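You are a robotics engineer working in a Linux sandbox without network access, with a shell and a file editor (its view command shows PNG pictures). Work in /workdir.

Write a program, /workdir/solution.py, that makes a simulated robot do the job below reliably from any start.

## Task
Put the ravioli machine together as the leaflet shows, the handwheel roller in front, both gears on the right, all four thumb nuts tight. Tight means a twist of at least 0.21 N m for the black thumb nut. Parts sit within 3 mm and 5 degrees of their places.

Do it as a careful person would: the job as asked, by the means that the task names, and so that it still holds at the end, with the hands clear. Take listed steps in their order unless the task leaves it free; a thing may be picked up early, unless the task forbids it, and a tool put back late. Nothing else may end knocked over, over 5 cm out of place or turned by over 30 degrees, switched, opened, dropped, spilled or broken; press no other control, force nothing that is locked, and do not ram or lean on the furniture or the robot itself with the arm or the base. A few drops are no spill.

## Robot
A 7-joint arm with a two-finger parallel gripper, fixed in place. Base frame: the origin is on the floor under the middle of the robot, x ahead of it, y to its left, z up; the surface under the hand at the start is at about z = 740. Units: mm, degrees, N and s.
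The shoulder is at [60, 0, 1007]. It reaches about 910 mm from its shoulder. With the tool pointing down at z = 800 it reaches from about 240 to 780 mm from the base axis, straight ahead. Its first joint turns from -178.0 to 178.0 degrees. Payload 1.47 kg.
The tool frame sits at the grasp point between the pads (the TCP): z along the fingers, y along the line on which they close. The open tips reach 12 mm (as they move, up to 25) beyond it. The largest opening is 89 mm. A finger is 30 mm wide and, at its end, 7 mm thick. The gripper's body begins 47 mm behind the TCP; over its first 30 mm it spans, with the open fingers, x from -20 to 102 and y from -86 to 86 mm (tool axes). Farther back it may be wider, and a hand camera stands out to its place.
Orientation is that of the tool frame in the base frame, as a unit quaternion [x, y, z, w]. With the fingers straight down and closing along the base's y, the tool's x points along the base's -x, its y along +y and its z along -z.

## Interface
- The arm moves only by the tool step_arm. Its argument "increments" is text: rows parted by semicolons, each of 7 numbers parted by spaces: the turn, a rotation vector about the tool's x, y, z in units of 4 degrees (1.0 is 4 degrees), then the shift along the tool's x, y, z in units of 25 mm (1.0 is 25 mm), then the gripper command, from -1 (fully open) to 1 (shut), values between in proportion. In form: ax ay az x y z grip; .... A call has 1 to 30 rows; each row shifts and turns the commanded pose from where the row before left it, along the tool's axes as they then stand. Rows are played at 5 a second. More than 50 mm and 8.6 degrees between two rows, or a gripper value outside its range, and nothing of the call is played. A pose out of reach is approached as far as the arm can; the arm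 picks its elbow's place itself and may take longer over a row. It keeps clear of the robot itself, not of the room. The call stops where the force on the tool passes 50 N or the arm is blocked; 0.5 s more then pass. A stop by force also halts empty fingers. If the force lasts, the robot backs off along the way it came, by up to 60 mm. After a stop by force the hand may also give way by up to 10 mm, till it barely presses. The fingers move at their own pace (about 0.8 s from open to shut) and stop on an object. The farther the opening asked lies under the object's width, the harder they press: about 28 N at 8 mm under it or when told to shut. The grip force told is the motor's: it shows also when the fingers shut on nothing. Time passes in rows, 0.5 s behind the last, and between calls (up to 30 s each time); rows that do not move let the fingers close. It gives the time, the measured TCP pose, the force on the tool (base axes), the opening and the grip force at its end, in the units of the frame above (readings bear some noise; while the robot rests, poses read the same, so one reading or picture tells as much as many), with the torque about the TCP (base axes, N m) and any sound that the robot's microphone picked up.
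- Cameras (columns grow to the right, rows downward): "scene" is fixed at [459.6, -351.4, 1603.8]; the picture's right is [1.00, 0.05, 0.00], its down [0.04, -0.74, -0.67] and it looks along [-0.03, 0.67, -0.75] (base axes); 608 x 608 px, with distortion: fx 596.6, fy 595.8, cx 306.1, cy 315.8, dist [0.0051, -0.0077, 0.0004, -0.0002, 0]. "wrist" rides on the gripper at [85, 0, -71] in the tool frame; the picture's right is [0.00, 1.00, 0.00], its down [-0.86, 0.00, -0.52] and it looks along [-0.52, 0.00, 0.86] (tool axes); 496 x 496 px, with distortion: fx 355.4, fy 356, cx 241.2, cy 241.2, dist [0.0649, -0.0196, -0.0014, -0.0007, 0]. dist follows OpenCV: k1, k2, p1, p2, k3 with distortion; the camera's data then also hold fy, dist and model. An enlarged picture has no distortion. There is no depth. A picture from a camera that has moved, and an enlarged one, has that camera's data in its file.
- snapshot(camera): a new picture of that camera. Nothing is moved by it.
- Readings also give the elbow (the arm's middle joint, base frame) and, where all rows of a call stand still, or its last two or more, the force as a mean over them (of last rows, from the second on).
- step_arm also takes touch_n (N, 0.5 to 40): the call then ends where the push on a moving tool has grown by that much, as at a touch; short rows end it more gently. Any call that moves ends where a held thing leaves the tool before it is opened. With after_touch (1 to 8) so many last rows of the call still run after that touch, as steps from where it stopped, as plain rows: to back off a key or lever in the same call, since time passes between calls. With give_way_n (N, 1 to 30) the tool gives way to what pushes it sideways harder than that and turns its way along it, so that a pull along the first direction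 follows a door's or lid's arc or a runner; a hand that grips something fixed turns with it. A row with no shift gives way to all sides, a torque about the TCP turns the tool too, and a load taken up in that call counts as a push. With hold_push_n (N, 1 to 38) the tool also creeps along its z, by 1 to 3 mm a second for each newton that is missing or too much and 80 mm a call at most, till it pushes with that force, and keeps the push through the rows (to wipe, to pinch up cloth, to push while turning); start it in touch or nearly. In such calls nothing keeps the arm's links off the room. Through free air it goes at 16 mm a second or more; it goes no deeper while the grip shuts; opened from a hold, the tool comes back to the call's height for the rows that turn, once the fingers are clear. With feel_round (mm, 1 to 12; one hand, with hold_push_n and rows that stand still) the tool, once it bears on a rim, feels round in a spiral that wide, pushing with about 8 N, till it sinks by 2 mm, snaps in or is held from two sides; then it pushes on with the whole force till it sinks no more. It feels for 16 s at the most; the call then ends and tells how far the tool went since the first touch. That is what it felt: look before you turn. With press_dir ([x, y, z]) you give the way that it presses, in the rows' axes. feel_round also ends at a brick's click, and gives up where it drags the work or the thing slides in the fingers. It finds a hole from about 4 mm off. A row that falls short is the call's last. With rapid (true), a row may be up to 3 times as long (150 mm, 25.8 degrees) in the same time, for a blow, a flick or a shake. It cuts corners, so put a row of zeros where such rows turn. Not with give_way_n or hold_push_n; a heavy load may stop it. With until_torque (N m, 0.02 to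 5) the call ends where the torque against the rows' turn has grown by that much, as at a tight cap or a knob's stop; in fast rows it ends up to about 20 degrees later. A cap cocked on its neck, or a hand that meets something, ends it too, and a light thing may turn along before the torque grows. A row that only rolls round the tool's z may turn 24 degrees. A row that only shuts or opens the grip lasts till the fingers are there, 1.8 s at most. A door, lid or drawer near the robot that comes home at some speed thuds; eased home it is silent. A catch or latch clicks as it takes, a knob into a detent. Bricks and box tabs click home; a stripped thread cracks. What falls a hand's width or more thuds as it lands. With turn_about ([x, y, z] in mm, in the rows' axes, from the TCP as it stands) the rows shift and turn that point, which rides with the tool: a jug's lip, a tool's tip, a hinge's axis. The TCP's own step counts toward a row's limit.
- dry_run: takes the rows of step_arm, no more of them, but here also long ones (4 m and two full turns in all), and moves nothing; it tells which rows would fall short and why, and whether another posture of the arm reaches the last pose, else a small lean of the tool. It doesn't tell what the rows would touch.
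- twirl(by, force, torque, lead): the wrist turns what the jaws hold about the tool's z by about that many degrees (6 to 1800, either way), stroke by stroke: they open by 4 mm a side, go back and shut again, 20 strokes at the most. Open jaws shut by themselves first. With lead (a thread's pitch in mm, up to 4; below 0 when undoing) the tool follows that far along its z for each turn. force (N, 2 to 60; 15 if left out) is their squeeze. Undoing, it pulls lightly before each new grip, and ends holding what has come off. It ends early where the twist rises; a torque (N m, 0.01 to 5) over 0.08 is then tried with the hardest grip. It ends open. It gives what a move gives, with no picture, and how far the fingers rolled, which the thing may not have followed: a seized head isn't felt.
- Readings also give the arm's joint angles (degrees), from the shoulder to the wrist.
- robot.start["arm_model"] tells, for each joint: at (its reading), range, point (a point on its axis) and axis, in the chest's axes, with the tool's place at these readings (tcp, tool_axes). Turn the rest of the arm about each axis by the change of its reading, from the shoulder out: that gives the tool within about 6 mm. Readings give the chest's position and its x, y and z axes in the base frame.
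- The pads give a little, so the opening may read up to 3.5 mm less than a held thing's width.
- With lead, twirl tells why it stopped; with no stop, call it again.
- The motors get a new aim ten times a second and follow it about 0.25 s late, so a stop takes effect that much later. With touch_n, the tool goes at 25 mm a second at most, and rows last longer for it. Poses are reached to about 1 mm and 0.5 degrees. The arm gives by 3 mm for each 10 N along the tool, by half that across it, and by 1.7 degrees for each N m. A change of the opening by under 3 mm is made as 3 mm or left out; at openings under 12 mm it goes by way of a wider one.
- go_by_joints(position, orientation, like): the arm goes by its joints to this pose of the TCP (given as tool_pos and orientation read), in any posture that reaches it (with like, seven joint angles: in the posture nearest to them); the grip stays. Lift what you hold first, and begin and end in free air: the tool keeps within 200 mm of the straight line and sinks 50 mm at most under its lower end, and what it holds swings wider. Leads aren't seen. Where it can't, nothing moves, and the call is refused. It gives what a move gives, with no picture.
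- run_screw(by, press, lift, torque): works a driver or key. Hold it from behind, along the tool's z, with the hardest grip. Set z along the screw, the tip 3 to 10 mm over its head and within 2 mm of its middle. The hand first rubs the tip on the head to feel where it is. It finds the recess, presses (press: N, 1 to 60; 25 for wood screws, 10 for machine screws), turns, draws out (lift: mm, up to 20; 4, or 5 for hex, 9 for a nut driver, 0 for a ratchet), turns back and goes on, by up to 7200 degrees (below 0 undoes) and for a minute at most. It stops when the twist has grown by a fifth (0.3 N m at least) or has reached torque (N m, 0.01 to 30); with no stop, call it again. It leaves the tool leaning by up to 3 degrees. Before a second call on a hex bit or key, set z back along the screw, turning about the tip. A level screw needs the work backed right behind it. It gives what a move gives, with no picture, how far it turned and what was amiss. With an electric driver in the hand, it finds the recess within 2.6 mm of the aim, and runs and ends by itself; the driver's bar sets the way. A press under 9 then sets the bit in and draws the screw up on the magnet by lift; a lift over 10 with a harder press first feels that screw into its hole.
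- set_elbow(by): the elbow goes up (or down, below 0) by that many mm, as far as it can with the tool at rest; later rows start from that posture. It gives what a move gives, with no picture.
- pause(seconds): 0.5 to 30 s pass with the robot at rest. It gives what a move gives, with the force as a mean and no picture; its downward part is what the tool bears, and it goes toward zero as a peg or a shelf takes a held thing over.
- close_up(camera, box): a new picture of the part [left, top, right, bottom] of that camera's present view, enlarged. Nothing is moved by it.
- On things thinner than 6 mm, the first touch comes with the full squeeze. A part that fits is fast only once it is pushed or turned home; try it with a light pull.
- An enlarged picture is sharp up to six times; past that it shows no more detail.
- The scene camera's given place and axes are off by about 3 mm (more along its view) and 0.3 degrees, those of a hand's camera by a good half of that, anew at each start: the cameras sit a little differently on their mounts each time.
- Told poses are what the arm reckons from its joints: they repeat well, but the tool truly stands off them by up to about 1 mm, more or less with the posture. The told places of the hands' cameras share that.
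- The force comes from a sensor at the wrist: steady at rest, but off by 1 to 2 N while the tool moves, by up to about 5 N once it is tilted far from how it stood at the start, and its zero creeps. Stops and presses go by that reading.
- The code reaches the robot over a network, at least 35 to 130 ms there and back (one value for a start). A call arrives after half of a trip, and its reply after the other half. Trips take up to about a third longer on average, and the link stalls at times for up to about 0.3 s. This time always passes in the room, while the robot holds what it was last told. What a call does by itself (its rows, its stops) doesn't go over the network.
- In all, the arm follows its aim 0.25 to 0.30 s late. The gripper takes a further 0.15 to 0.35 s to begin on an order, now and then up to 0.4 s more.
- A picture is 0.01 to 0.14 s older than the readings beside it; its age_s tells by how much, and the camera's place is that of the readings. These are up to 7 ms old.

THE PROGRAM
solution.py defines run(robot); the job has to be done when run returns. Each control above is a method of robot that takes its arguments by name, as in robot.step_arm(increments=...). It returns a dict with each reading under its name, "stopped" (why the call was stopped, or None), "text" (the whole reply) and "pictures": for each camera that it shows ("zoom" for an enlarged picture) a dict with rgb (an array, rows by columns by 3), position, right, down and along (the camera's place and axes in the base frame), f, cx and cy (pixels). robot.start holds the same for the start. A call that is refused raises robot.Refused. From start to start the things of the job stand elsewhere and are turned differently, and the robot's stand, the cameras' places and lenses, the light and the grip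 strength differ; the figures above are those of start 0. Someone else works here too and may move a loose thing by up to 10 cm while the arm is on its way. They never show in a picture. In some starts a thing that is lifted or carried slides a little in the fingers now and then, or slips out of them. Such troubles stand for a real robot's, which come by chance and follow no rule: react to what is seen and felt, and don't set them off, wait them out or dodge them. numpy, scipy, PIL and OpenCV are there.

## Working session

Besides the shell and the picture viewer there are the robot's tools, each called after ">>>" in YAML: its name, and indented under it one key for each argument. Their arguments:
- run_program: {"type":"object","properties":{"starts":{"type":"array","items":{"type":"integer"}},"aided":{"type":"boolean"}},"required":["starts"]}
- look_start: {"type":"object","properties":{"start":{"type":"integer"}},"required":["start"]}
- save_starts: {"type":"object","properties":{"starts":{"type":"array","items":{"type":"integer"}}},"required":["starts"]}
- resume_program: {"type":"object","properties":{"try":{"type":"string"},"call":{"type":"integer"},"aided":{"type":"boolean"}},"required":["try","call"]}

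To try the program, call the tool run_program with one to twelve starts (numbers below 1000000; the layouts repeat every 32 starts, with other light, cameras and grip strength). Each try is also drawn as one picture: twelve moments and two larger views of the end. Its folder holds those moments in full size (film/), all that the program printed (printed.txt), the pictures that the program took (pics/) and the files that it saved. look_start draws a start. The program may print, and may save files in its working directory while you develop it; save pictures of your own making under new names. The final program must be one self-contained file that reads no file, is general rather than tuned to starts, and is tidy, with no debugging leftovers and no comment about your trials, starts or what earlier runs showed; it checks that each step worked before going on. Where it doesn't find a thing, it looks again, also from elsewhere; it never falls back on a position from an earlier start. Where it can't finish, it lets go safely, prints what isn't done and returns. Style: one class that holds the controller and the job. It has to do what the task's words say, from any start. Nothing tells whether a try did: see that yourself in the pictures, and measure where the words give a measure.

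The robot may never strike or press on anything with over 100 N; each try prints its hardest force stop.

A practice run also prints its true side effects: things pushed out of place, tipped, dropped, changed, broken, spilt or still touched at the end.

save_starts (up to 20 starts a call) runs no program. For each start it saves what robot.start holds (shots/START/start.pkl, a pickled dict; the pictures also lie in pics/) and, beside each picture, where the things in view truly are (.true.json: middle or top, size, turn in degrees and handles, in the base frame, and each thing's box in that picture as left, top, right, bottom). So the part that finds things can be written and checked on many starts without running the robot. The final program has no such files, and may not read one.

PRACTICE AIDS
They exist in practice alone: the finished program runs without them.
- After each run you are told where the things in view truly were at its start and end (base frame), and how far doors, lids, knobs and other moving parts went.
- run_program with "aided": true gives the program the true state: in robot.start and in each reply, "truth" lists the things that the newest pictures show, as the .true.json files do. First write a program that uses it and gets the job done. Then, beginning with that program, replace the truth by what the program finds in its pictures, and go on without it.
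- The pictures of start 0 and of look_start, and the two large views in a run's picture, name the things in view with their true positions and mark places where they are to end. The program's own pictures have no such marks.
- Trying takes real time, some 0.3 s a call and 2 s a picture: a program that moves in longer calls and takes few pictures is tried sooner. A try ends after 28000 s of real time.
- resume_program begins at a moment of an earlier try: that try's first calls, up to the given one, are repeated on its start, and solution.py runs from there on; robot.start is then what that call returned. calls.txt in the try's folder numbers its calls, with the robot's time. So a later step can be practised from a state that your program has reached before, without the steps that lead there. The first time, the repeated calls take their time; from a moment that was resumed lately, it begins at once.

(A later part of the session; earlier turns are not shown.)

```bash
cd /workdir; ls; ls src my; cat src/build.sh; cat src/p1_geometry.py
```

```text
my
pics
runs
shots
solution.py
src
start0
my:
__pycache__
a.png
b.png
bar.pkl
bar.png
blue.pkl
blue.png
c.png
core.py
d.png
data.py
dev.py
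ex.py
f_frame.py
f_parts.py
fit.py
frame.pkl
frame2.pkl
guard.pkl
guard.png
hopper.pkl
hopper.png
leaf.py
mock0.py
mont.py
o1.txt
o2.txt
pan.pkl
pan.png
pp
sc0.png
sc1.png
sc2.png
sc3.png
surv.py
t1.py
t2.py
t3.py
t4.py
t5.py
t6.py
t7.py
t8.py
things0.pkl
things1.pkl
things10.pkl
things11.pkl
things12.pkl
things13.pkl
things14.pkl
things15.pkl
things2.pkl
things3.pkl
things4.pkl
things5.pkl
things6.pkl
things7.pkl
things8.pkl
things9.pkl
white.pkl
white.png

src:
build.sh
p1_geometry.py
p2_shapes.py
p3_vision.py
p4_arm.py
#!/bin/bash
cd /workdir/src; cat p[0-9]_*.py > /workdir/my/core.py
"""Put the ravioli machine together as the leaflet shows.

The program fits shape models to the edges in the hand camera's pictures, plans
each grip against those shapes and the arm's reach, sets each part in under a
force guard and looks again to see that it sits.  Units: mm, degrees, N.
"""
import itertools
from functools import lru_cache
from types import SimpleNamespace as Record

import cv2
import numpy as np
from scipy.spatial.transform import Rotation

TABLE = 740.0
X, Y, Z = np.eye(3)
SIDES = (-1, 1)


# ---------------------------------------------------------------------------
# Poses (4 x 4 matrices)

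def shift(x=0.0, y=0.0, z=0.0):
    pose = np.eye(4)
    pose[:3, 3] = x, y, z
    return pose


def turn(axis, degrees):
    pose = np.eye(4)
    pose[:3, :3] = cv2.Rodrigues(np.radians(degrees) * np.asarray(axis, float))[0]
    return pose


def pose_of(axes, origin):
    """The pose whose x, y and z axes are the rows of axes."""
    pose = shift(*origin)
    pose[:3, :3] = Rotation.from_matrix(np.transpose(axes)).as_matrix()
    return pose


def inverse(pose):
    return np.linalg.inv(pose)


def apply(pose, points):
    return np.asarray(points, float) @ pose[:3, :3].T + pose[:3, 3]


def unit(vectors):
    vectors = np.asarray(vectors, float)
    return vectors / (np.linalg.norm(vectors, axis=-1, keepdims=True) + 1e-12)


def rotation_vector(pose):
    return Rotation.from_matrix(pose[..., :3, :3]).as_rotvec(degrees=True)


def apart(first, second):
    """Distance and angle between two poses."""
    step = inverse(first) @ second
    return np.linalg.norm(step[:3, 3]), np.linalg.norm(rotation_vector(step))


# ---------------------------------------------------------------------------
# Solids: rows of centre (3), axes (9), half sizes (3) and 1 for a cylinder

def box(xs, ys, zs, is_round=0):
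    limits = np.sort([xs, ys, zs], axis=1).astype(float)
    return np.r_[limits.mean(1), np.eye(3).ravel(), np.diff(limits)[:, 0] / 2, is_round][None]


def moved(solids, pose):
    solids = solids.copy()
    solids[:, :3] = apply(pose, solids[:, :3])
    solids[:, 3:12] = (solids[:, 3:12].reshape(-1, 3, 3) @ pose[:3, :3].T).reshape(-1, 9)
    return solids


def along(start, end, across=X):
    """A pose at start whose z axis points to end, and the distance to end."""
    way = np.subtract(end, start, dtype=float)
    side = unit(np.cross(way, across if abs(unit(way) @ across) < 0.9 else np.roll(across, 1)))
    return pose_of([np.cross(side, unit(way)), side, unit(way)], start), np.linalg.norm(way)


def rod(start, end, radius):
    pose, length = along(start, end)
    return moved(box((-radius, radius), (-radius, radius), (0, length), 1), pose)


def beam(start, end, wide, thick, beyond=0):
    """A box from start to end that is wide along x."""
    pose, length = along(start, end)
    return moved(box((-wide / 2, wide / 2), (-thick / 2, thick / 2),
                     (-beyond, length + beyond)), pose)


def distance(solid, points):
    """Signed distance of the points from one solid."""
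    local = np.abs((points - solid[:3]) @ solid[3:12].reshape(3, 3).T)
    if solid[15]:
        local[:, 0] = np.hypot(local[:, 0], local[:, 1])
        local[:, 1] = 0
    local -= solid[12:15]
    outside = np.maximum(local, 0)
    return np.sqrt(np.einsum('ij,ij->i', outside, outside)) + np.minimum(local.max(1), 0)


def clearances(solids, points, radii, most=30.0):
    """Least gap to the solids for each set of spheres (sets x spheres x 3), up to most."""
    flat = points.reshape(-1, 3)
    sizes = np.broadcast_to(radii, points.shape[:2]).ravel()
    owner = np.repeat(np.arange(len(points)), points.shape[1])
    gaps = np.full(len(points), float(most))
    columns, reach = np.ascontiguousarray(flat.T), sizes + most
    for solid in solids:
        extent = solid[12:15] @ np.abs(solid[3:12].reshape(3, 3))
        near = np.flatnonzero(np.abs(columns[0] - solid[0]) < extent[0] + reach)
        for axis in (2, 1):
            near = near[np.abs(columns[axis, near] - solid[axis]) < extent[axis] + reach[near]]
        if len(near):
            np.minimum.at(gaps, owner[near], distance(solid, flat[near]) - sizes[near])
    return gaps


def hidden(solids, points, eye, grow):
    """Which points lie behind one of the solids (grown by so much), seen from the eye."""
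    if not len(solids) or not len(points):
        return np.zeros(len(points), bool)
    axes = solids[:, 3:12].reshape(-1, 3, 3).transpose(0, 2, 1)
    half = np.maximum(solids[:, None, 12:15] + grow, 0.05)
    start = (points - solids[:, None, :3]) @ axes
    way = (eye - points) @ axes + 1e-9
    first, second = (-half - start) / way, (half - start) / way
    enter, leave = np.minimum(first, second).max(2), np.maximum(first, second).min(2)
    a = (way[..., :2] ** 2).sum(2)
    b = (way[..., :2] * start[..., :2]).sum(2)
    root = np.sqrt(np.maximum(b * b - a * ((start[..., :2] ** 2).sum(2) - half[..., 0] ** 2), 0))
    is_round = solids[:, 15:] > 0
    enter = np.where(is_round, np.maximum(enter, (-b - root) / a), enter)
    leave = np.where(is_round, np.minimum(leave, (-b + root) / a), leave)
    return ((enter < leave) & (leave > 0) & (enter < 1)).any(0)


def surface(solid, spacing, inset=0.0):
    """Points on the surface of one solid."""
    half = np.maximum(solid[12:15] - inset, 0.01)
    steps = [np.linspace(-1, 1, int(np.ceil(2 * h / spacing)) + 1) for h in half]
    grid = np.stack(np.meshgrid(*steps), -1).reshape(-1, 3)
    grid = grid[np.abs(grid).max(1) > 0.999]
    if solid[15]:
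        flat = grid[:, :2]
        flat *= np.abs(flat).max(1, keepdims=True) / (np.hypot(*flat.T)[:, None] + 1e-9)
    return (grid * half) @ solid[3:12].reshape(3, 3) + solid[:3]


def spheres(solids, finest=4.0):
    """Centres and radii of spheres that line the solids, the coarser the bulkier."""
    centres, radii = [], []
    for solid in solids:
        thinnest = solid[12:15].min()
        radius = 0.0 if thinnest < 5 else min(0.6 * thinnest, 10.0)
        centres.append(surface(solid, max(finest, 1.5 * radius), 0.85 * radius))
        radii.append(np.full(len(centres[-1]), radius))
    return np.vstack(centres), np.concatenate(radii)
```

```bash
cd /workdir; cat src/p2_shapes.py
```

```text
# ---------------------------------------------------------------------------
# Shapes: solids, the edges that show in a picture, and colours

def chain(corners, closed=True):
    corners = np.asarray(corners, float)
    edges = np.stack([corners, np.roll(corners, -1, 0)], 1)
    return edges if closed else edges[:-1]


def level(outline, z, closed=True):
    return chain(np.insert(np.asarray(outline, float), 2, z, 1), closed)


def prism(outline, axis, ends):
    faces = [np.insert(np.asarray(outline, float), axis, end, 1) for end in ends]
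    return np.concatenate([chain(faces[0]), chain(faces[1]), np.stack(faces, 1)])


def rectangle(xs, ys):
    return [(xs[0], ys[0]), (xs[1], ys[0]), (xs[1], ys[1]), (xs[0], ys[1])]


def circle(centre, radius, axis=2):
    angles = np.linspace(0, 2 * np.pi, int(np.clip(2.5 * radius, 12, 36)), endpoint=False)
    outline = 1.01 * radius * np.c_[np.cos(angles), np.sin(angles)]
    return chain(np.insert(outline, axis, 0, 1) + centre)


def mirrored(edges, axis):
    return np.concatenate([edges, edges * (1 - 2 * np.eye(3)[axis])])


def both(limit):
    return -limit, limit


def samples(edges, spacing):
    """Points along the edges, and the way that the edge runs at each."""
    ways = edges[:, 1] - edges[:, 0]
    counts = np.maximum(1, np.round(np.linalg.norm(ways, axis=1) / spacing)).astype(int)
    index = np.repeat(np.arange(len(edges)), counts)
    part = np.concatenate([(np.arange(n) + 0.5) / n for n in counts])
    return edges[index, 0] + ways[index] * part[:, None], unit(ways[index])


def shape(solids, edges, spacing, tubes=(), colours=(), walls=None):
    """tubes: (start, end, radius) of round bodies, whose outline depends on the view.
    colours: (name, solids).  walls: what hides the edges, if not the solids."""
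    solids = np.vstack(solids)
    points, ways = samples(np.concatenate(edges), spacing)
    skins = {name: np.vstack([surface(solid, 2 * spacing, 1.0) for solid in np.vstack(bodies)])
             for name, bodies in colours}
    return Record(solids=solids, walls=solids if walls is None else np.vstack(walls),
                  points=points, ways=ways, spacing=spacing, tubes=tubes, skins=skins,
                  hull=spheres(solids, 2 * spacing))


def frame_shape():
    half = [(75, 8), (75, 120), (42, 120), (40, 117), (40, 76), (13, 76), (13, 117), (11, 120)]
    plate = half + [(-y, z) for y, z in half[::-1]]
    edges = [mirrored(prism(plate, 0, (77.2, 93)), 0), level(rectangle(both(100), both(85)), 5.5)]
    red, studs, tubes = [box(both(100), both(85), (0, 8))], [], []
    for side in SIDES:
        xs = (77 * side, 93 * side)
        red += [box(xs, both(75), (0, 76)), box(xs, both(13), (76, 120)),
                box((100 * side, 118 * side), both(12), (0, 5)),
                box((67 * side, 77 * side), both(50), (8, 12)),
                box(both(66), (77 * side, 81 * side), (8, 12))]
        for end in SIDES:
            x, y = 85 * side, 60 * end
            red += [box(xs, (40 * end, 75 * end), (76, 120)),
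                    box((71.2 * side, 77 * side), (y - 6, y + 6), (62, 118))]
            studs.append(rod((x, y, 120), (x, y, 148), 4))
            tubes.append(((x, y, 122), (x, y, 146), 4))
            edges.append(circle((x, y, 148), 3))
    return shape(red + studs, edges, 4.0, tubes, [('red', red)])


def bearing_shape(colour):
    """The white ones have their groove on top, the blue ones below."""
    grooved, plain, floor, wall = (22, 0, 15.7, 19.5) if colour == 'white' else (0, 22, 6.3, 2.5)
    ear = [(12.5, 6), (12.5, 16.5), (8.5, 16.5), (8.5, 13)]
    half = ear + [(-x, y) for x, y in ear[::-1]]
    groove = [(-6, grooved), (-6, wall), (-2.5, floor), (2.5, floor), (6, wall), (6, grooved)]
    edges = [mirrored(level(half, grooved), 1),
             level(half + [(-x, -y) for x, y in half], plain),
             mirrored(chain([(12.5, y, z) for y, z in groove], False), 0),
             mirrored(chain([(-12.5, 2.5, floor), (12.5, 2.5, floor)], False), 1),
             mirrored(np.array([[(x, y, 2), (x, y, 20)] for x, y in half[1:3] + half[5:7]]), 1)]
    solids = [box(both(12.5), both(13), (plain, floor))]
    for side in SIDES:
        solids.append(box(both(12.5), (6 * side, 13 * side), (floor, grooved)))
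        solids += [box((8.5 * end, 12.5 * end), (12 * side, 16.5 * side), (0, 22)) for end in SIDES]
    return shape(solids, edges, 1.5, colours=[(colour, solids)])


def roller_shape(handwheel):
    """The origin is the middle of the drum; the gear is at +x."""
    bodies = [(-50, 50, 26), (104, 114, 25.5), (-108 if handwheel else -99, 104, 6),
              (-71, -67, 9), (67, 71, 9)] + [(-128, -108.5, 25)] * handwheel
    solids = [rod((a, 0, 0), (b, 0, 0), radius) for a, b, radius in bodies]
    edges = [circle((x, 0, 0), radius, 0) for a, b, radius in bodies for x in (a, b)]
    tubes = [((a, 0, 0), (b, 0, 0), radius) for a, b, radius in bodies]
    colours = [('yellow', solids[1:2])] + [('black', solids[5:])] * handwheel
    return shape(solids, edges, 3.0, tubes, colours)


def guard_shape():
    solids = [box(both(76), both(2), (0, 50))]
    outline = [(-76, 50), (76, 50), (76, 3), (73, 0), (-73, 0), (-76, 3)]
    return shape(solids, [prism(outline, 1, both(2))], 3.0, colours=[('yellow', solids)])


def bar_shape():
    solids = [box(both(12), both(75), (0, 12)), rod((0, 0, 12), (0, 0, 28), 4)]
    edges = [prism(rectangle(both(12), both(75)), 2, (0, 12)), circle((0, 0, 28), 2)]
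    edges += [circle((0, 60 * side, z), 4.8) for side in SIDES for z in (0, 12)]
    return shape(solids, edges, 3.0, [((0, 0, 13), (0, 0, 24), 4)])


def nut_shape():
    knob, collar = rod((0, 0, 5), (0, 0, 19), 13), rod((0, 0, 0), (0, 0, 5), 9)
    angles = np.radians(np.arange(0, 360, 7.5))
    star = (13.25 + 1.25 * np.cos(8 * angles))[:, None] * np.c_[np.cos(angles), np.sin(angles)]
    edges = [level(star, 19), level(star, 5), circle((0, 0, 19), 4.7), circle((0, 0, 0), 9),
             circle((0, 0, 0), 4.7)]
    return shape([rod((0, 0, 5), (0, 0, 19), 14.2), collar], edges, 1.5,
                 colours=[('black', [knob]), ('yellow', [collar])], walls=[knob, collar])


def hopper_shape():
    edges = [level(rectangle(both(53), both(28)), 65), level(rectangle(both(50), both(25)), 65)]
    solids = []
    for side in SIDES:
        tab = [(56 * side, 14), (97 * side, 14), (97 * side, -14), (56 * side, -14)]
        edges += [level(tab, 3, False), circle((85 * side, 0, 3), 5),
                  mirrored(chain([(53, 28 * side, 65), (53, 16.5 * side, 0)], False), 0),
                  chain([(-53, 16.5 * side, 0), (53, 16.5 * side, 0)], False)]
        xs = (50 * side, 53 * side)
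        solids += [beam((0, 15 * side, 0.3), (0, 26.5 * side, 64.7), 106, 3),
                   box((50 * side, 97 * side), both(14), (0, 3)),
                   box(xs, both(17), (0, 25)), box(xs, both(21), (25, 45)),
                   box(xs, both(25), (45, 65))]
    return shape(solids, edges, 3.0)


def pan_shape():
    corner = [(64.3, 67), (62, 72), (57, 74.3)]
    half = corner + [(-x, y) for x, y in corner[::-1]]
    outline = np.array(half + [(-x, -y) for x, y in half])
    solids = [box(both(65), both(75), (0, 2))]
    for side in SIDES:
        solids += [box((62 * side, 65 * side), both(75), (0, 20)),
                   box(both(65), (72 * side, 75 * side), (0, 20))]
    return shape(solids, [level(outline, 20)], 3.0)


def cradle_shape():
    wood = [box(both(90), both(65), (0, 6))]
    edges = [level(rectangle(both(90), both(65)), 6)]
    for side in SIDES:
        xs = (80 * side, 90 * side)
        wood.append(box(xs, both(65), (6, 30)))
        for ys in ((-65, -46.5), both(33.5), (46.5, 65)):
            wood.append(box(xs, ys, (30, 42)))
            edges.append(level(rectangle(xs, ys), 42))
    return shape(wood, edges, 3.0, colours=[('wood', wood)])


def leaflet_shape():
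    lean = shift(z=6) @ turn(X, -30)
    sheet = np.insert(rectangle(both(210), (0, 298)), 1, 0, 1)
    return shape([moved(box(both(210), (0, 8), (0, 298)), lean), box(both(210), (0, 192), (0, 3))],
                 [chain(apply(lean, sheet))], 6.0)


def rack_shape():
    wood = [box(both(50), both(32), (0, 16))]
    return shape(wood, [prism(rectangle(both(50), both(32)), 2, (0, 16))], 3.0,
                 colours=[('wood', wood)])


SHAPES = {'frame': frame_shape(), 'leaflet': leaflet_shape(),
          'cradle': cradle_shape(), 'rack': rack_shape(),
          'pan': pan_shape(), 'white bearing': bearing_shape('white'),
          'blue bearing': bearing_shape('blue'), 'plain roller': roller_shape(False),
          'handwheel roller': roller_shape(True), 'guard': guard_shape(), 'bar': bar_shape(),
          'nut': nut_shape(), 'hopper': hopper_shape()}


def solids_of(things, which='solids'):
    return np.vstack([np.empty((0, 16))] +
                     [moved(getattr(SHAPES[thing.kind], which), thing.pose) for thing in things])


# ---------------------------------------------------------------------------
# The hand, in the tool's axes

def fingertip(opening):
    """How far the tips reach beyond the TCP; the fingers swing on links."""
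    return np.sqrt(50 ** 2 - (opening / 2 - 10.5) ** 2) - 24.9


@lru_cache(maxsize=None)
def hand_shape(opening):
    half, tip = opening / 2, fingertip(opening)
    solids = [box((-23, 27), both(50), (-100, -47)), box(both(32), both(46), (-140, -85)),
              rod((0, 0, -140), (0, 0, -230), 40), box((-57, -32), both(17), (-121, -79)),
              moved(box(both(13), both(14), both(13)), shift(90, 0, -81) @ turn(Y, -31)),
              rod((82, 0, -88), (33, 0, -121), 7)]
    for side in SIDES:
        joint, elbow = (0, side * (half + 11.5), tip - 46), (0, side * (half + 27), tip - 62)
        knuckle = (0, side * (46 + 0.42 * opening), -43 - 0.27 * opening)
        solids += [box(both(16), (side * half, side * (half + 7)), (tip - 40, tip)),
                   box(both(8.5), (side * (half + 7), side * (half + 14)), (tip - 42, tip - 8)),
                   beam(joint, elbow, 28, 14, 6), beam(joint, (0, side * 18, -60), 28, 12),
                   beam(elbow, knuckle, 14, 12, 5), beam(knuckle, (0, side * 42, -80), 14, 12)]
    solids = np.vstack(solids)
    return Record(solids=solids, hull=spheres(solids))
```

```bash
cd /workdir; cat src/p3_vision.py; cat src/p4_arm.py
```

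```text
# ---------------------------------------------------------------------------
# Vision

def make_view(picture, camera, cover):
    """A picture with its edges and colours; cover holds the solids of the hand."""
    rgb = np.asarray(picture['rgb'], np.float32)
    soft = cv2.GaussianBlur(rgb, (0, 0), 0.8)
    tone = 100 * np.log(soft + 30)
    slopes = [cv2.Sobel(tone, -1, dx, 1 - dx, scale=1 / 8) for dx in (1, 0)]
    return Record(camera=camera, cover=cover, size=np.array(rgb.shape[1::-1]), slopes=slopes,
                  colours=colour_maps(soft), dist=picture.get('dist', np.zeros(5)),
                  focal=np.array([picture['f'], picture.get('fy', picture['f'])]),
                  centre=np.array([picture['cx'], picture['cy']]) - 0.5)


def colour_maps(rgb):
    """How much each pixel has of each colour, judged against the grey of the table."""
    pixels = rgb[::4, ::4].reshape(-1, 3)
    grey = pixels[(np.ptp(pixels, axis=1) < 0.3 * pixels.max(1)) & (pixels.max(1) > 55)]
    red, green, blue = np.moveaxis(rgb / (np.median(grey, 0) if len(grey) else 128), 2, 0) + 0.05
    light = (red + green + blue) / 3

    def ramp(value, none, full):
        return np.clip((value - none) / (full - none), 0, 1).astype(np.float32)

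    plain = ramp(np.abs(red - blue) / light, 0.6, 0.35)
    warm = ramp(green / red, 0.42, 0.55)
    return {'red': ramp(green / red, 0.62, 0.45) * ramp(blue / red, 0.7, 0.5),
            'blue': ramp(red / blue, 0.7, 0.5),
            'yellow': warm * ramp(blue / green, 0.68, 0.48),
            'wood': warm * ramp(blue / red, 0.75, 0.6),
            'white': plain * ramp(light, 1.0, 1.35),
            'black': plain * ramp(light, 0.9, 0.6)}


def project(view, points):
    """Pixels of the points, and which of them fall into the picture."""
    local = apply(inverse(view.camera), points)
    x, y = (local[:, :2] / np.maximum(local[:, 2:], 1)).T
    k1, k2, p1, p2, k3 = view.dist
    r2 = np.minimum(x * x + y * y, 1.5)
    gain = 1 + r2 * (k1 + r2 * (k2 + r2 * k3))
    pixels = np.c_[x * gain + 2 * p1 * x * y + p2 * (r2 + 2 * x * x),
                   y * gain + 2 * p2 * x * y + p1 * (r2 + 2 * y * y)] * view.focal + view.centre
    return pixels, (local[:, 2] > 20) & ((pixels > 4) & (pixels < view.size - 5)).all(1)


def ray(view, pixel):
    return unit(view.camera[:3, :3] @ np.r_[(pixel - view.centre) / view.focal, 1])


def pick(image, pixels):
    pixels = np.asarray(pixels, np.float32)
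    return cv2.remap(image, pixels[..., 0], pixels[..., 1], cv2.INTER_LINEAR,
                     borderMode=cv2.BORDER_REPLICATE)


def outline(form, eye):
    """Edge points of a shape that it does not hide itself, seen from the eye (its own axes)."""
    points, ways = [form.points], [form.ways]
    for start, end, radius in form.tubes:
        axis = unit(np.subtract(end, start))
        toward = np.cross(np.cross(axis, eye - start), axis)
        lean = min(radius / (np.linalg.norm(toward) + 1e-9), 1)
        for side in SIDES:
            out = unit(toward) * lean + side * np.cross(axis, unit(toward)) * np.sqrt(1 - lean ** 2)
            more = samples(np.array([[start, end]]) + radius * out, form.spacing)
            points.append(more[0])
            ways.append(more[1])
    points, ways = np.vstack(points), np.vstack(ways)
    keep = ~hidden(form.walls, points, eye, -0.5) & (np.abs((unit(eye - points) * ways).sum(1)) < 0.97)
    return points[keep], ways[keep]


def in_sight(view, points, others):
    seen = project(view, points)[1]
    eye = view.camera[:3, 3]
    seen[seen] = ~(hidden(view.cover, points[seen], eye, 1.0) | hidden(others, points[seen], eye, -0.3))
    return seen


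def in_the_way(view, form, pose, solids):
    """Those of the solids that could hide a part of the shape."""
    eye = view.camera[:3, 3]
    middle = apply(pose, form.points.mean(0))
    size = np.linalg.norm(form.points - form.points.mean(0), axis=1).max()
    way = middle - eye
    part = np.clip((solids[:, :3] - eye) @ way / (way @ way), 0, 1)
    off = np.linalg.norm(solids[:, :3] - eye - part[:, None] * way, axis=1)
    return solids[off < size + np.linalg.norm(solids[:, 12:15], axis=1)]


def visible_edges(view, form, pose, others):
    points, ways = outline(form, apply(inverse(pose), view.camera[:3, 3]))
    seen = in_sight(view, apply(pose, points), in_the_way(view, form, pose, others))
    return points[seen], ways[seen]


def edge_offsets(view, points, ways, reach):
    """For each edge point: how many pixels away the picture has such an edge, how sure
    that is, and the pixels per mm that a move of the point makes toward it."""
    pixels = project(view, points)[0]
    tangent = unit(project(view, points + 0.2 * ways)[0] - pixels)
    normal = np.c_[-tangent[:, 1], tangent[:, 0]]
    steps = np.arange(-reach - 0.5, reach + 0.6, 0.5)
    line = pixels[:, None] + normal[:, None] * steps[:, None]
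    gx, gy = (pick(slope, line) for slope in view.slopes)
    across, lengthwise = (np.linalg.norm(gx * way[:, None, :1] + gy * way[:, None, 1:], axis=2)
                          for way in (normal, tangent))
    strength = np.maximum(across - 1.2 * lengthwise, 0)[:, 1:-1]
    peak = (across[:, 1:-1] >= across[:, 2:]) & (across[:, 1:-1] > across[:, :-2])
    merit = peak * np.sqrt(strength) * np.exp(-(steps[1:-1] / reach) ** 2)
    rows, best = np.arange(len(points)), merit.argmax(1)
    before, at, after = (across[rows, best + k] for k in range(3))
    offset = steps[best + 1] + 0.25 * np.clip((before - after) / np.minimum(before - 2 * at + after, -1e-6), -2, 2)
    sure = np.clip((strength * peak)[rows, best] / 6 - 0.25, 0, 1)
    local = apply(inverse(view.camera), points)
    pull = np.c_[normal, -(normal * local[:, :2]).sum(1) / local[:, 2]] * view.focal[0] / local[:, 2:]
    return offset, sure, pull @ view.camera[:3, :3].T


def sensitivity(points, pull, basis):
    """Pixels per mm and per degree of a move along and about the axes of the basis."""
    spin = np.radians(np.cross(points - basis[:3, 3], pull))
    return np.c_[pull @ basis[:3, :3], spin @ basis[:3, :3]]


def nudge(step):
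    return shift(*step[:3]) @ turn(step[3:], 1)


def robust_step(rows, offsets, sure, stiffness, so_far, reach):
    """The least-squares step, with little weight on edges that belong to something else."""
    step = np.zeros(len(stiffness))
    for scale in np.maximum(0.5, reach * 0.6 ** np.arange(1, 7)):
        weight = sure / (1 + ((offsets - rows @ step) / scale) ** 2)
        step = np.linalg.solve(rows.T @ (rows * weight[:, None]) + np.diag(stiffness),
                               rows.T @ (weight * offsets) - stiffness * so_far)
    return step


def fit(form, pose, views, others, slack, basis=None, reaches=(6, 4, 3, 2, 2)):
    """Fit a shape to the pictures.  slack tells how far it may be off along and about the
    axes of the basis (the base's axes at its origin, if left out)."""
    basis = shift(*pose[:3, 3]) if basis is None else basis
    in_basis = inverse(basis) @ pose
    stiffness = 3 / np.maximum(slack, 1e-3) ** 2
    total = np.zeros(6)
    for count, reach in enumerate(reaches):
        if count in (0, 2):
            edges = [(view, *visible_edges(view, form, pose, others)) for view in views]
        found = []
        for view, points, ways in edges:
            if len(points):
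                points = apply(pose, points)
                offsets, sure, pull = edge_offsets(view, points, ways @ pose[:3, :3].T, reach)
                found.append((sensitivity(points, pull, basis @ shift(*total[:3])), offsets, sure))
        if not found:
            break
        total += robust_step(*map(np.concatenate, zip(*found)), stiffness, total, reach)
        pose = basis @ nudge(total) @ in_basis
    return pose


def balance(ways):
    """Weights that let the few edges across a long part count beside the many along it."""
    group = np.abs(ways).argmax(1)
    weights = (np.bincount(group)[group] + 0.03 * len(ways)) ** -0.6
    return weights / weights.mean()


def judge(form, pose, views, others):
    """How well the pictures bear out a shape at this pose: the share of its edges and of its
    colours that is there, and how much of it is in sight (1 for a whole view from above)."""
    edges, colours = [np.empty(0)], [np.empty(0)]
    for view in views:
        points, ways = visible_edges(view, form, pose, others)
        if not len(points):
            continue
        offsets, sure, pull = edge_offsets(view, apply(pose, points), ways @ pose[:3, :3].T, 3)
        allowed = np.maximum(1.2, 0.7 * np.linalg.norm(pull, axis=1))
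        edges.append(balance(ways) * sure * np.exp(-0.5 * (offsets / allowed) ** 2))
        eye = apply(inverse(pose), view.camera[:3, 3])
        for name, skin in form.skins.items():
            skin = apply(pose, skin[~hidden(form.walls, skin, eye, -1.2)])
            skin = skin[in_sight(view, skin, in_the_way(view, form, pose, others))]
            if len(skin):
                colours.append(pick(view.colours[name], project(view, skin)[0][:, None])[:, 0])
    edges, colours = np.concatenate(edges), np.concatenate(colours)
    return Record(edges=edges.sum() / max(len(edges), 1),
                  colour=colours.mean() if len(colours) else 1.0,
                  seen=len(edges) / len(outline(form, 500 * Z)[0]))


def open_pixels(view, others):
    """1 where neither the hand nor one of the other solids is in the picture."""
    mask = np.ones(view.size[::-1], np.float32)
    for solid in np.vstack([view.cover, others]):
        corners = surface(solid, solid[12] if solid[15] else 200, -0.5)
        corners = corners[apply(inverse(view.camera), corners)[:, 2] > 15]
        if len(corners) > 2:
            pixels = np.clip(project(view, corners)[0], -4000, 4000)
            cv2.fillConvexPoly(mask, cv2.convexHull(pixels.round().astype(np.int32)), 0)
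    return mask


BINS = 12


def evidence(views, masks, grid, colours):
    """For a level grid of points: how much the pictures show an edge running each of BINS
    ways there, and each of the colours."""
    size = grid.shape[:2]
    total, weight = np.zeros((BINS + len(colours), *size), np.float32), np.zeros(size, np.float32)
    angles = np.arange(BINS) * np.pi / BINS
    for view, mask in zip(views, masks):
        pixels, inside = project(view, grid.reshape(-1, 3))
        pixels, inside = pixels.reshape(*size, 2).astype(np.float32), inside.reshape(size)
        seen = pick(mask, pixels) * inside
        if not seen.any():
            continue
        gx, gy = (pick(slope, pixels) for slope in view.slopes)
        per_y, per_x = (unit(step).astype(np.float32) for step in np.gradient(pixels, axis=(0, 1)))
        dx, dy = (gx * per[..., :1] + gy * per[..., 1:] for per in (per_x, per_y))
        xx, xy, yy = (dx * dx).sum(2), (dx * dy).sum(2), (dy * dy).sum(2)
        power = xx + yy + 1e-6
        sure = np.clip(np.sqrt(power) / 7 - 0.25, 0, 1)
        for index, angle in enumerate(angles):
            sin, cos = np.float32(np.sin(angle)), np.float32(np.cos(angle))
            share = (xx * sin * sin - 2 * xy * sin * cos + yy * cos * cos) / power
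            total[index] += seen * sure * np.clip(5 * share - 3.7, 0, 1)
        for index, name in enumerate(colours):
            total[BINS + index] += seen * pick(view.colours[name], pixels)
        weight += seen
    total /= weight + 0.1
    clutter = total[:BINS].mean(0)
    for layer in total[:BINS]:
        layer[:] = cv2.dilate(layer, np.ones((2, 2))) * 0.5 + 0.5 * cv2.dilate(layer, np.ones((3, 3))) - 0.7 * clutter
    return total


def probes_of(form, rest):
    """What to look for where: (point, an edge's heading or a colour's name, weight).
    Around a coloured body, its colour counts against it."""
    eye = apply(inverse(rest), 3000 * Z)
    points, ways = outline(form, eye)
    points, ways = apply(rest, points), ways @ rest[:3, :3].T
    flat = np.flatnonzero(np.abs(ways[:, 2]) < 0.5)
    shares = np.cumsum(balance(ways[flat])) / len(flat)
    chosen = flat[np.searchsorted(shares, np.linspace(0.005, 0.995, 100))]
    probes = [(points[index], np.arctan2(ways[index, 1], ways[index, 0]), times / 100)
              for index, times in zip(*np.unique(chosen, return_counts=True))]
    skins = {name: apply(rest, skin[~hidden(form.walls, skin, eye, -1.2)])
             for name, skin in form.skins.items()}
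    for name, skin in skins.items():
        if len(skin):
            weight = 0.5 * len(skin) / sum(map(len, skins.values()))
            some = skin[::max(1, len(skin) // 25)]
            probes += [(point, name, weight / len(some)) for point in some]
            xs, ys, _ = np.linspace(skin.min(0) - 9, skin.max(0) + 9, 3).T
            probes += [(np.array([xs[i], ys[j], skin[:, 2].max()]), name, -weight / 10)
                       for i, j in np.ndindex(3, 3) if (i, j) != (1, 1)]
    return probes


def search(form, rest, views, others, area, headings, count, cell):
    """The likeliest poses of a shape that lies as rest says.  area is a pose on the table
    with the limits of x and y in its axes."""
    origin, *limits = area
    probes, names = probes_of(form, rest), list(form.skins)
    rim = int(max(np.hypot(*point[:2]) for point, _, _ in probes) / cell) + 2
    x, y = (low + cell * np.arange(-rim, (high - low) // cell + rim + 1) for low, high in limits)
    plane = apply(origin, np.stack(np.broadcast_arrays(x, y[:, None], 0), -1))
    masks = [open_pixels(view, others) for view in views]
    heights = np.array([point[2] for point, _, _ in probes])
    storeys = np.round(heights / (2.5 * cell))
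    layers = {storey: evidence(views, masks, plane + heights[storeys == storey].mean() * Z, names)
              for storey in set(storeys)}

    rows, columns = len(y) - 2 * rim, len(x) - 2 * rim
    best, best_heading = np.full((rows, columns), -1, np.float32), np.zeros((rows, columns))
    for heading in headings:
        spin = turn(Z, heading)[:2, :2] / cell
        score = np.zeros((rows, columns), np.float32)
        for (point, what, weight), storey in zip(probes, storeys):
            index = (BINS + names.index(what) if isinstance(what, str)
                     else round((what + np.radians(heading)) / np.pi * BINS) % BINS)
            column, row = (round(value) + rim for value in spin @ point[:2])
            cv2.scaleAdd(layers[storey][index, row:row + rows, column:column + columns],
                         weight, score, score)
        best_heading[score > best] = heading
        best = np.maximum(best, score)

    found = []
    for _ in range(count):
        row, column = np.unravel_index(best.argmax(), best.shape)
        found.append((best[row, column], origin @ shift(x[column + rim], y[row + rim])
                      @ turn(Z, best_heading[row, column]) @ rest))
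        cv2.circle(best, (int(column), int(row)), 6, -1, -1)
    return found


def calibrate(frame, views):
    """The frame's pose and the error of the camera's mount, from views on all sides."""
    form, total = SHAPES['frame'], np.zeros(12)
    stiffness = 3 / np.array([20, 20, 0.05, 0.001, 0.001, 5, 2, 2, 2, 0.25, 0.25, 0.25]) ** 2
    pose = frame
    for reach in (6, 4, 3, 2, 2, 2):
        found = []
        for view in views:
            view = Record(**{**vars(view), 'camera': view.camera @ nudge(total[6:])})
            points, ways = visible_edges(view, form, pose, np.empty((0, 16)))
            points = apply(pose, points)
            offsets, sure, pull = edge_offsets(view, points, ways @ pose[:3, :3].T, reach)
            found.append((np.c_[sensitivity(points, pull, pose), -sensitivity(points, pull, view.camera)],
                          offsets, sure))
        total += robust_step(*map(np.concatenate, zip(*found)), stiffness, total, reach)
        pose = frame @ nudge(total[:6])
    return pose, nudge(total[6:])


# ---------------------------------------------------------------------------
# The arm's kinematics, for many postures at once

def make_arm(start):
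    model = start['arm_model']
    chest = pose_of(start['chest axes'], start['chest position'])
    arm = Record(at=np.array(model['at']), limits=np.array(model['range']),
                 points=apply(chest, model['point']), axes=unit(model['axis']) @ chest[:3, :3].T,
                 tool=tool_pose(start))
    arm.shoulder = arm.points[1]
    arm.stretch = np.linalg.norm(np.diff(arm.points[[1, 3, 5]], axis=0), axis=1).sum()
    return arm


def tool_pose(reply):
    return pose_of(Rotation.from_quat(reply['orientation']).as_matrix().T, reply['tool_pos'])


def forward(arm, joints):
    """Tool poses, and a point and the axis of each joint."""
    link = np.tile(np.eye(4), (len(joints), 1, 1))
    points, axes = [], []
    for point, axis, angle in zip(arm.points, arm.axes, np.radians(joints - arm.at).T):
        points.append(link[:, :3, :3] @ point + link[:, :3, 3])
        axes.append(link[:, :3, :3] @ axis)
        twist = np.zeros((4, 4))
        twist[:3, :3], twist[:3, 3] = np.cross(np.eye(3), axis), np.cross(point, axis)
        link = link @ (np.eye(4) + np.sin(angle)[:, None, None] * twist
                       + (1 - np.cos(angle))[:, None, None] * (twist @ twist))
    return link @ arm.tool, np.stack(points, 1), np.stack(axes, 1)


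def postures(arm, poses):
    """Joint angles for the tool poses, with the elbow upright; NaN where there are none."""
    wrist = poses[:, :3, 3] - 247 * poses[:, :3, 2] - arm.shoulder
    bearing = np.arctan2(wrist[:, 1], wrist[:, 0])
    outward = np.c_[np.cos(bearing), np.sin(bearing), 0 * bearing]
    lean = np.degrees(np.arcsin((poses[:, :3, 2] * outward).sum(1)))
    heading = np.degrees(np.arctan2(poses[:, 1, 1], poses[:, 0, 1])) + 90
    span = np.clip(np.hypot(wrist[:, 0], wrist[:, 1]) - 76, 150, 600)
    joints = np.zeros((len(poses), 7))
    joints[:, 0], joints[:, 6] = np.degrees(bearing), np.degrees(bearing) - heading
    joints[:, 1], joints[:, 3] = 0.17 * span - 75, 215 - 0.22 * span
    joints[:, 5] = np.maximum(70 - lean, 20)
    free, busy = [0, 1, 3, 4, 5, 6], np.arange(len(poses))
    for _ in range(30):
        tool, points, axes = forward(arm, joints[busy])
        error = np.c_[poses[busy, :3, 3] - tool[:, :3, 3],
                      5 * rotation_vector(poses[busy] @ np.linalg.inv(tool))]
        slope = np.concatenate([np.radians(np.cross(axes, tool[:, None, :3, 3] - points)), 5 * axes], 2)[:, free]
        step = np.linalg.solve(slope @ slope.transpose(0, 2, 1) + 0.02 * np.eye(6), slope @ error[..., None])[..., 0]
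        joints[np.ix_(busy, free)] += step * np.minimum(1, 25 / (np.abs(step).max(1, keepdims=True) + 1e-9))
        busy = busy[np.abs(error).max(1) > 0.5]
        if not len(busy):
            break
    joints[:, 6] = (joints[:, 6] + 180) % 360 - 180
    joints[busy] = np.nan
    return joints


def strain(arm, joints):
    """How awkward each posture is; infinite where the arm should not take it."""
    known = np.nan_to_num(joints)
    reach = np.linalg.norm(forward(arm, known)[1][:, 5] - arm.shoulder, axis=1)
    _, shoulder, _, _, forearm, wrist, roll = known.T
    spare = np.minimum(known - arm.limits[:, 0], arm.limits[:, 1] - known)

    def beyond(value, easy, hard):
        return np.maximum((value - easy) / (hard - easy), 0) ** 2

    cost = (np.abs(roll) / 200 + 2 * beyond(np.abs(roll), 110, 160) + 2 * beyond(np.abs(forearm), 45, 110)
            + 2 * beyond(np.abs(wrist), 35, 10) + 2 * beyond(-shoulder, 30, 65)
            + 2 * beyond(reach, arm.stretch - 50, arm.stretch - 10))
    fine = ((spare[:, :6].min(1) > 8) & (spare[:, 6] > 15) & (np.abs(forearm) < 125)
            & (reach < arm.stretch - 10) & ~np.isnan(joints).any(1))
    return np.where(fine, cost, np.inf)


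def arm_spheres(arm, joints):
    """Spheres that cover the forearm and the wrist."""
    tool, points, _ = forward(arm, joints)
    elbow, wrist, top = points[:, 3], points[:, 5], tool[:, :3, 3] - 247 * tool[:, :3, 2]
    centres = [elbow + part * (wrist - elbow) for part in np.linspace(0, 1, 8)]
    return np.stack(centres + [(wrist + top) / 2, top], 1), np.array([70.0] * 8 + [60, 50])
```

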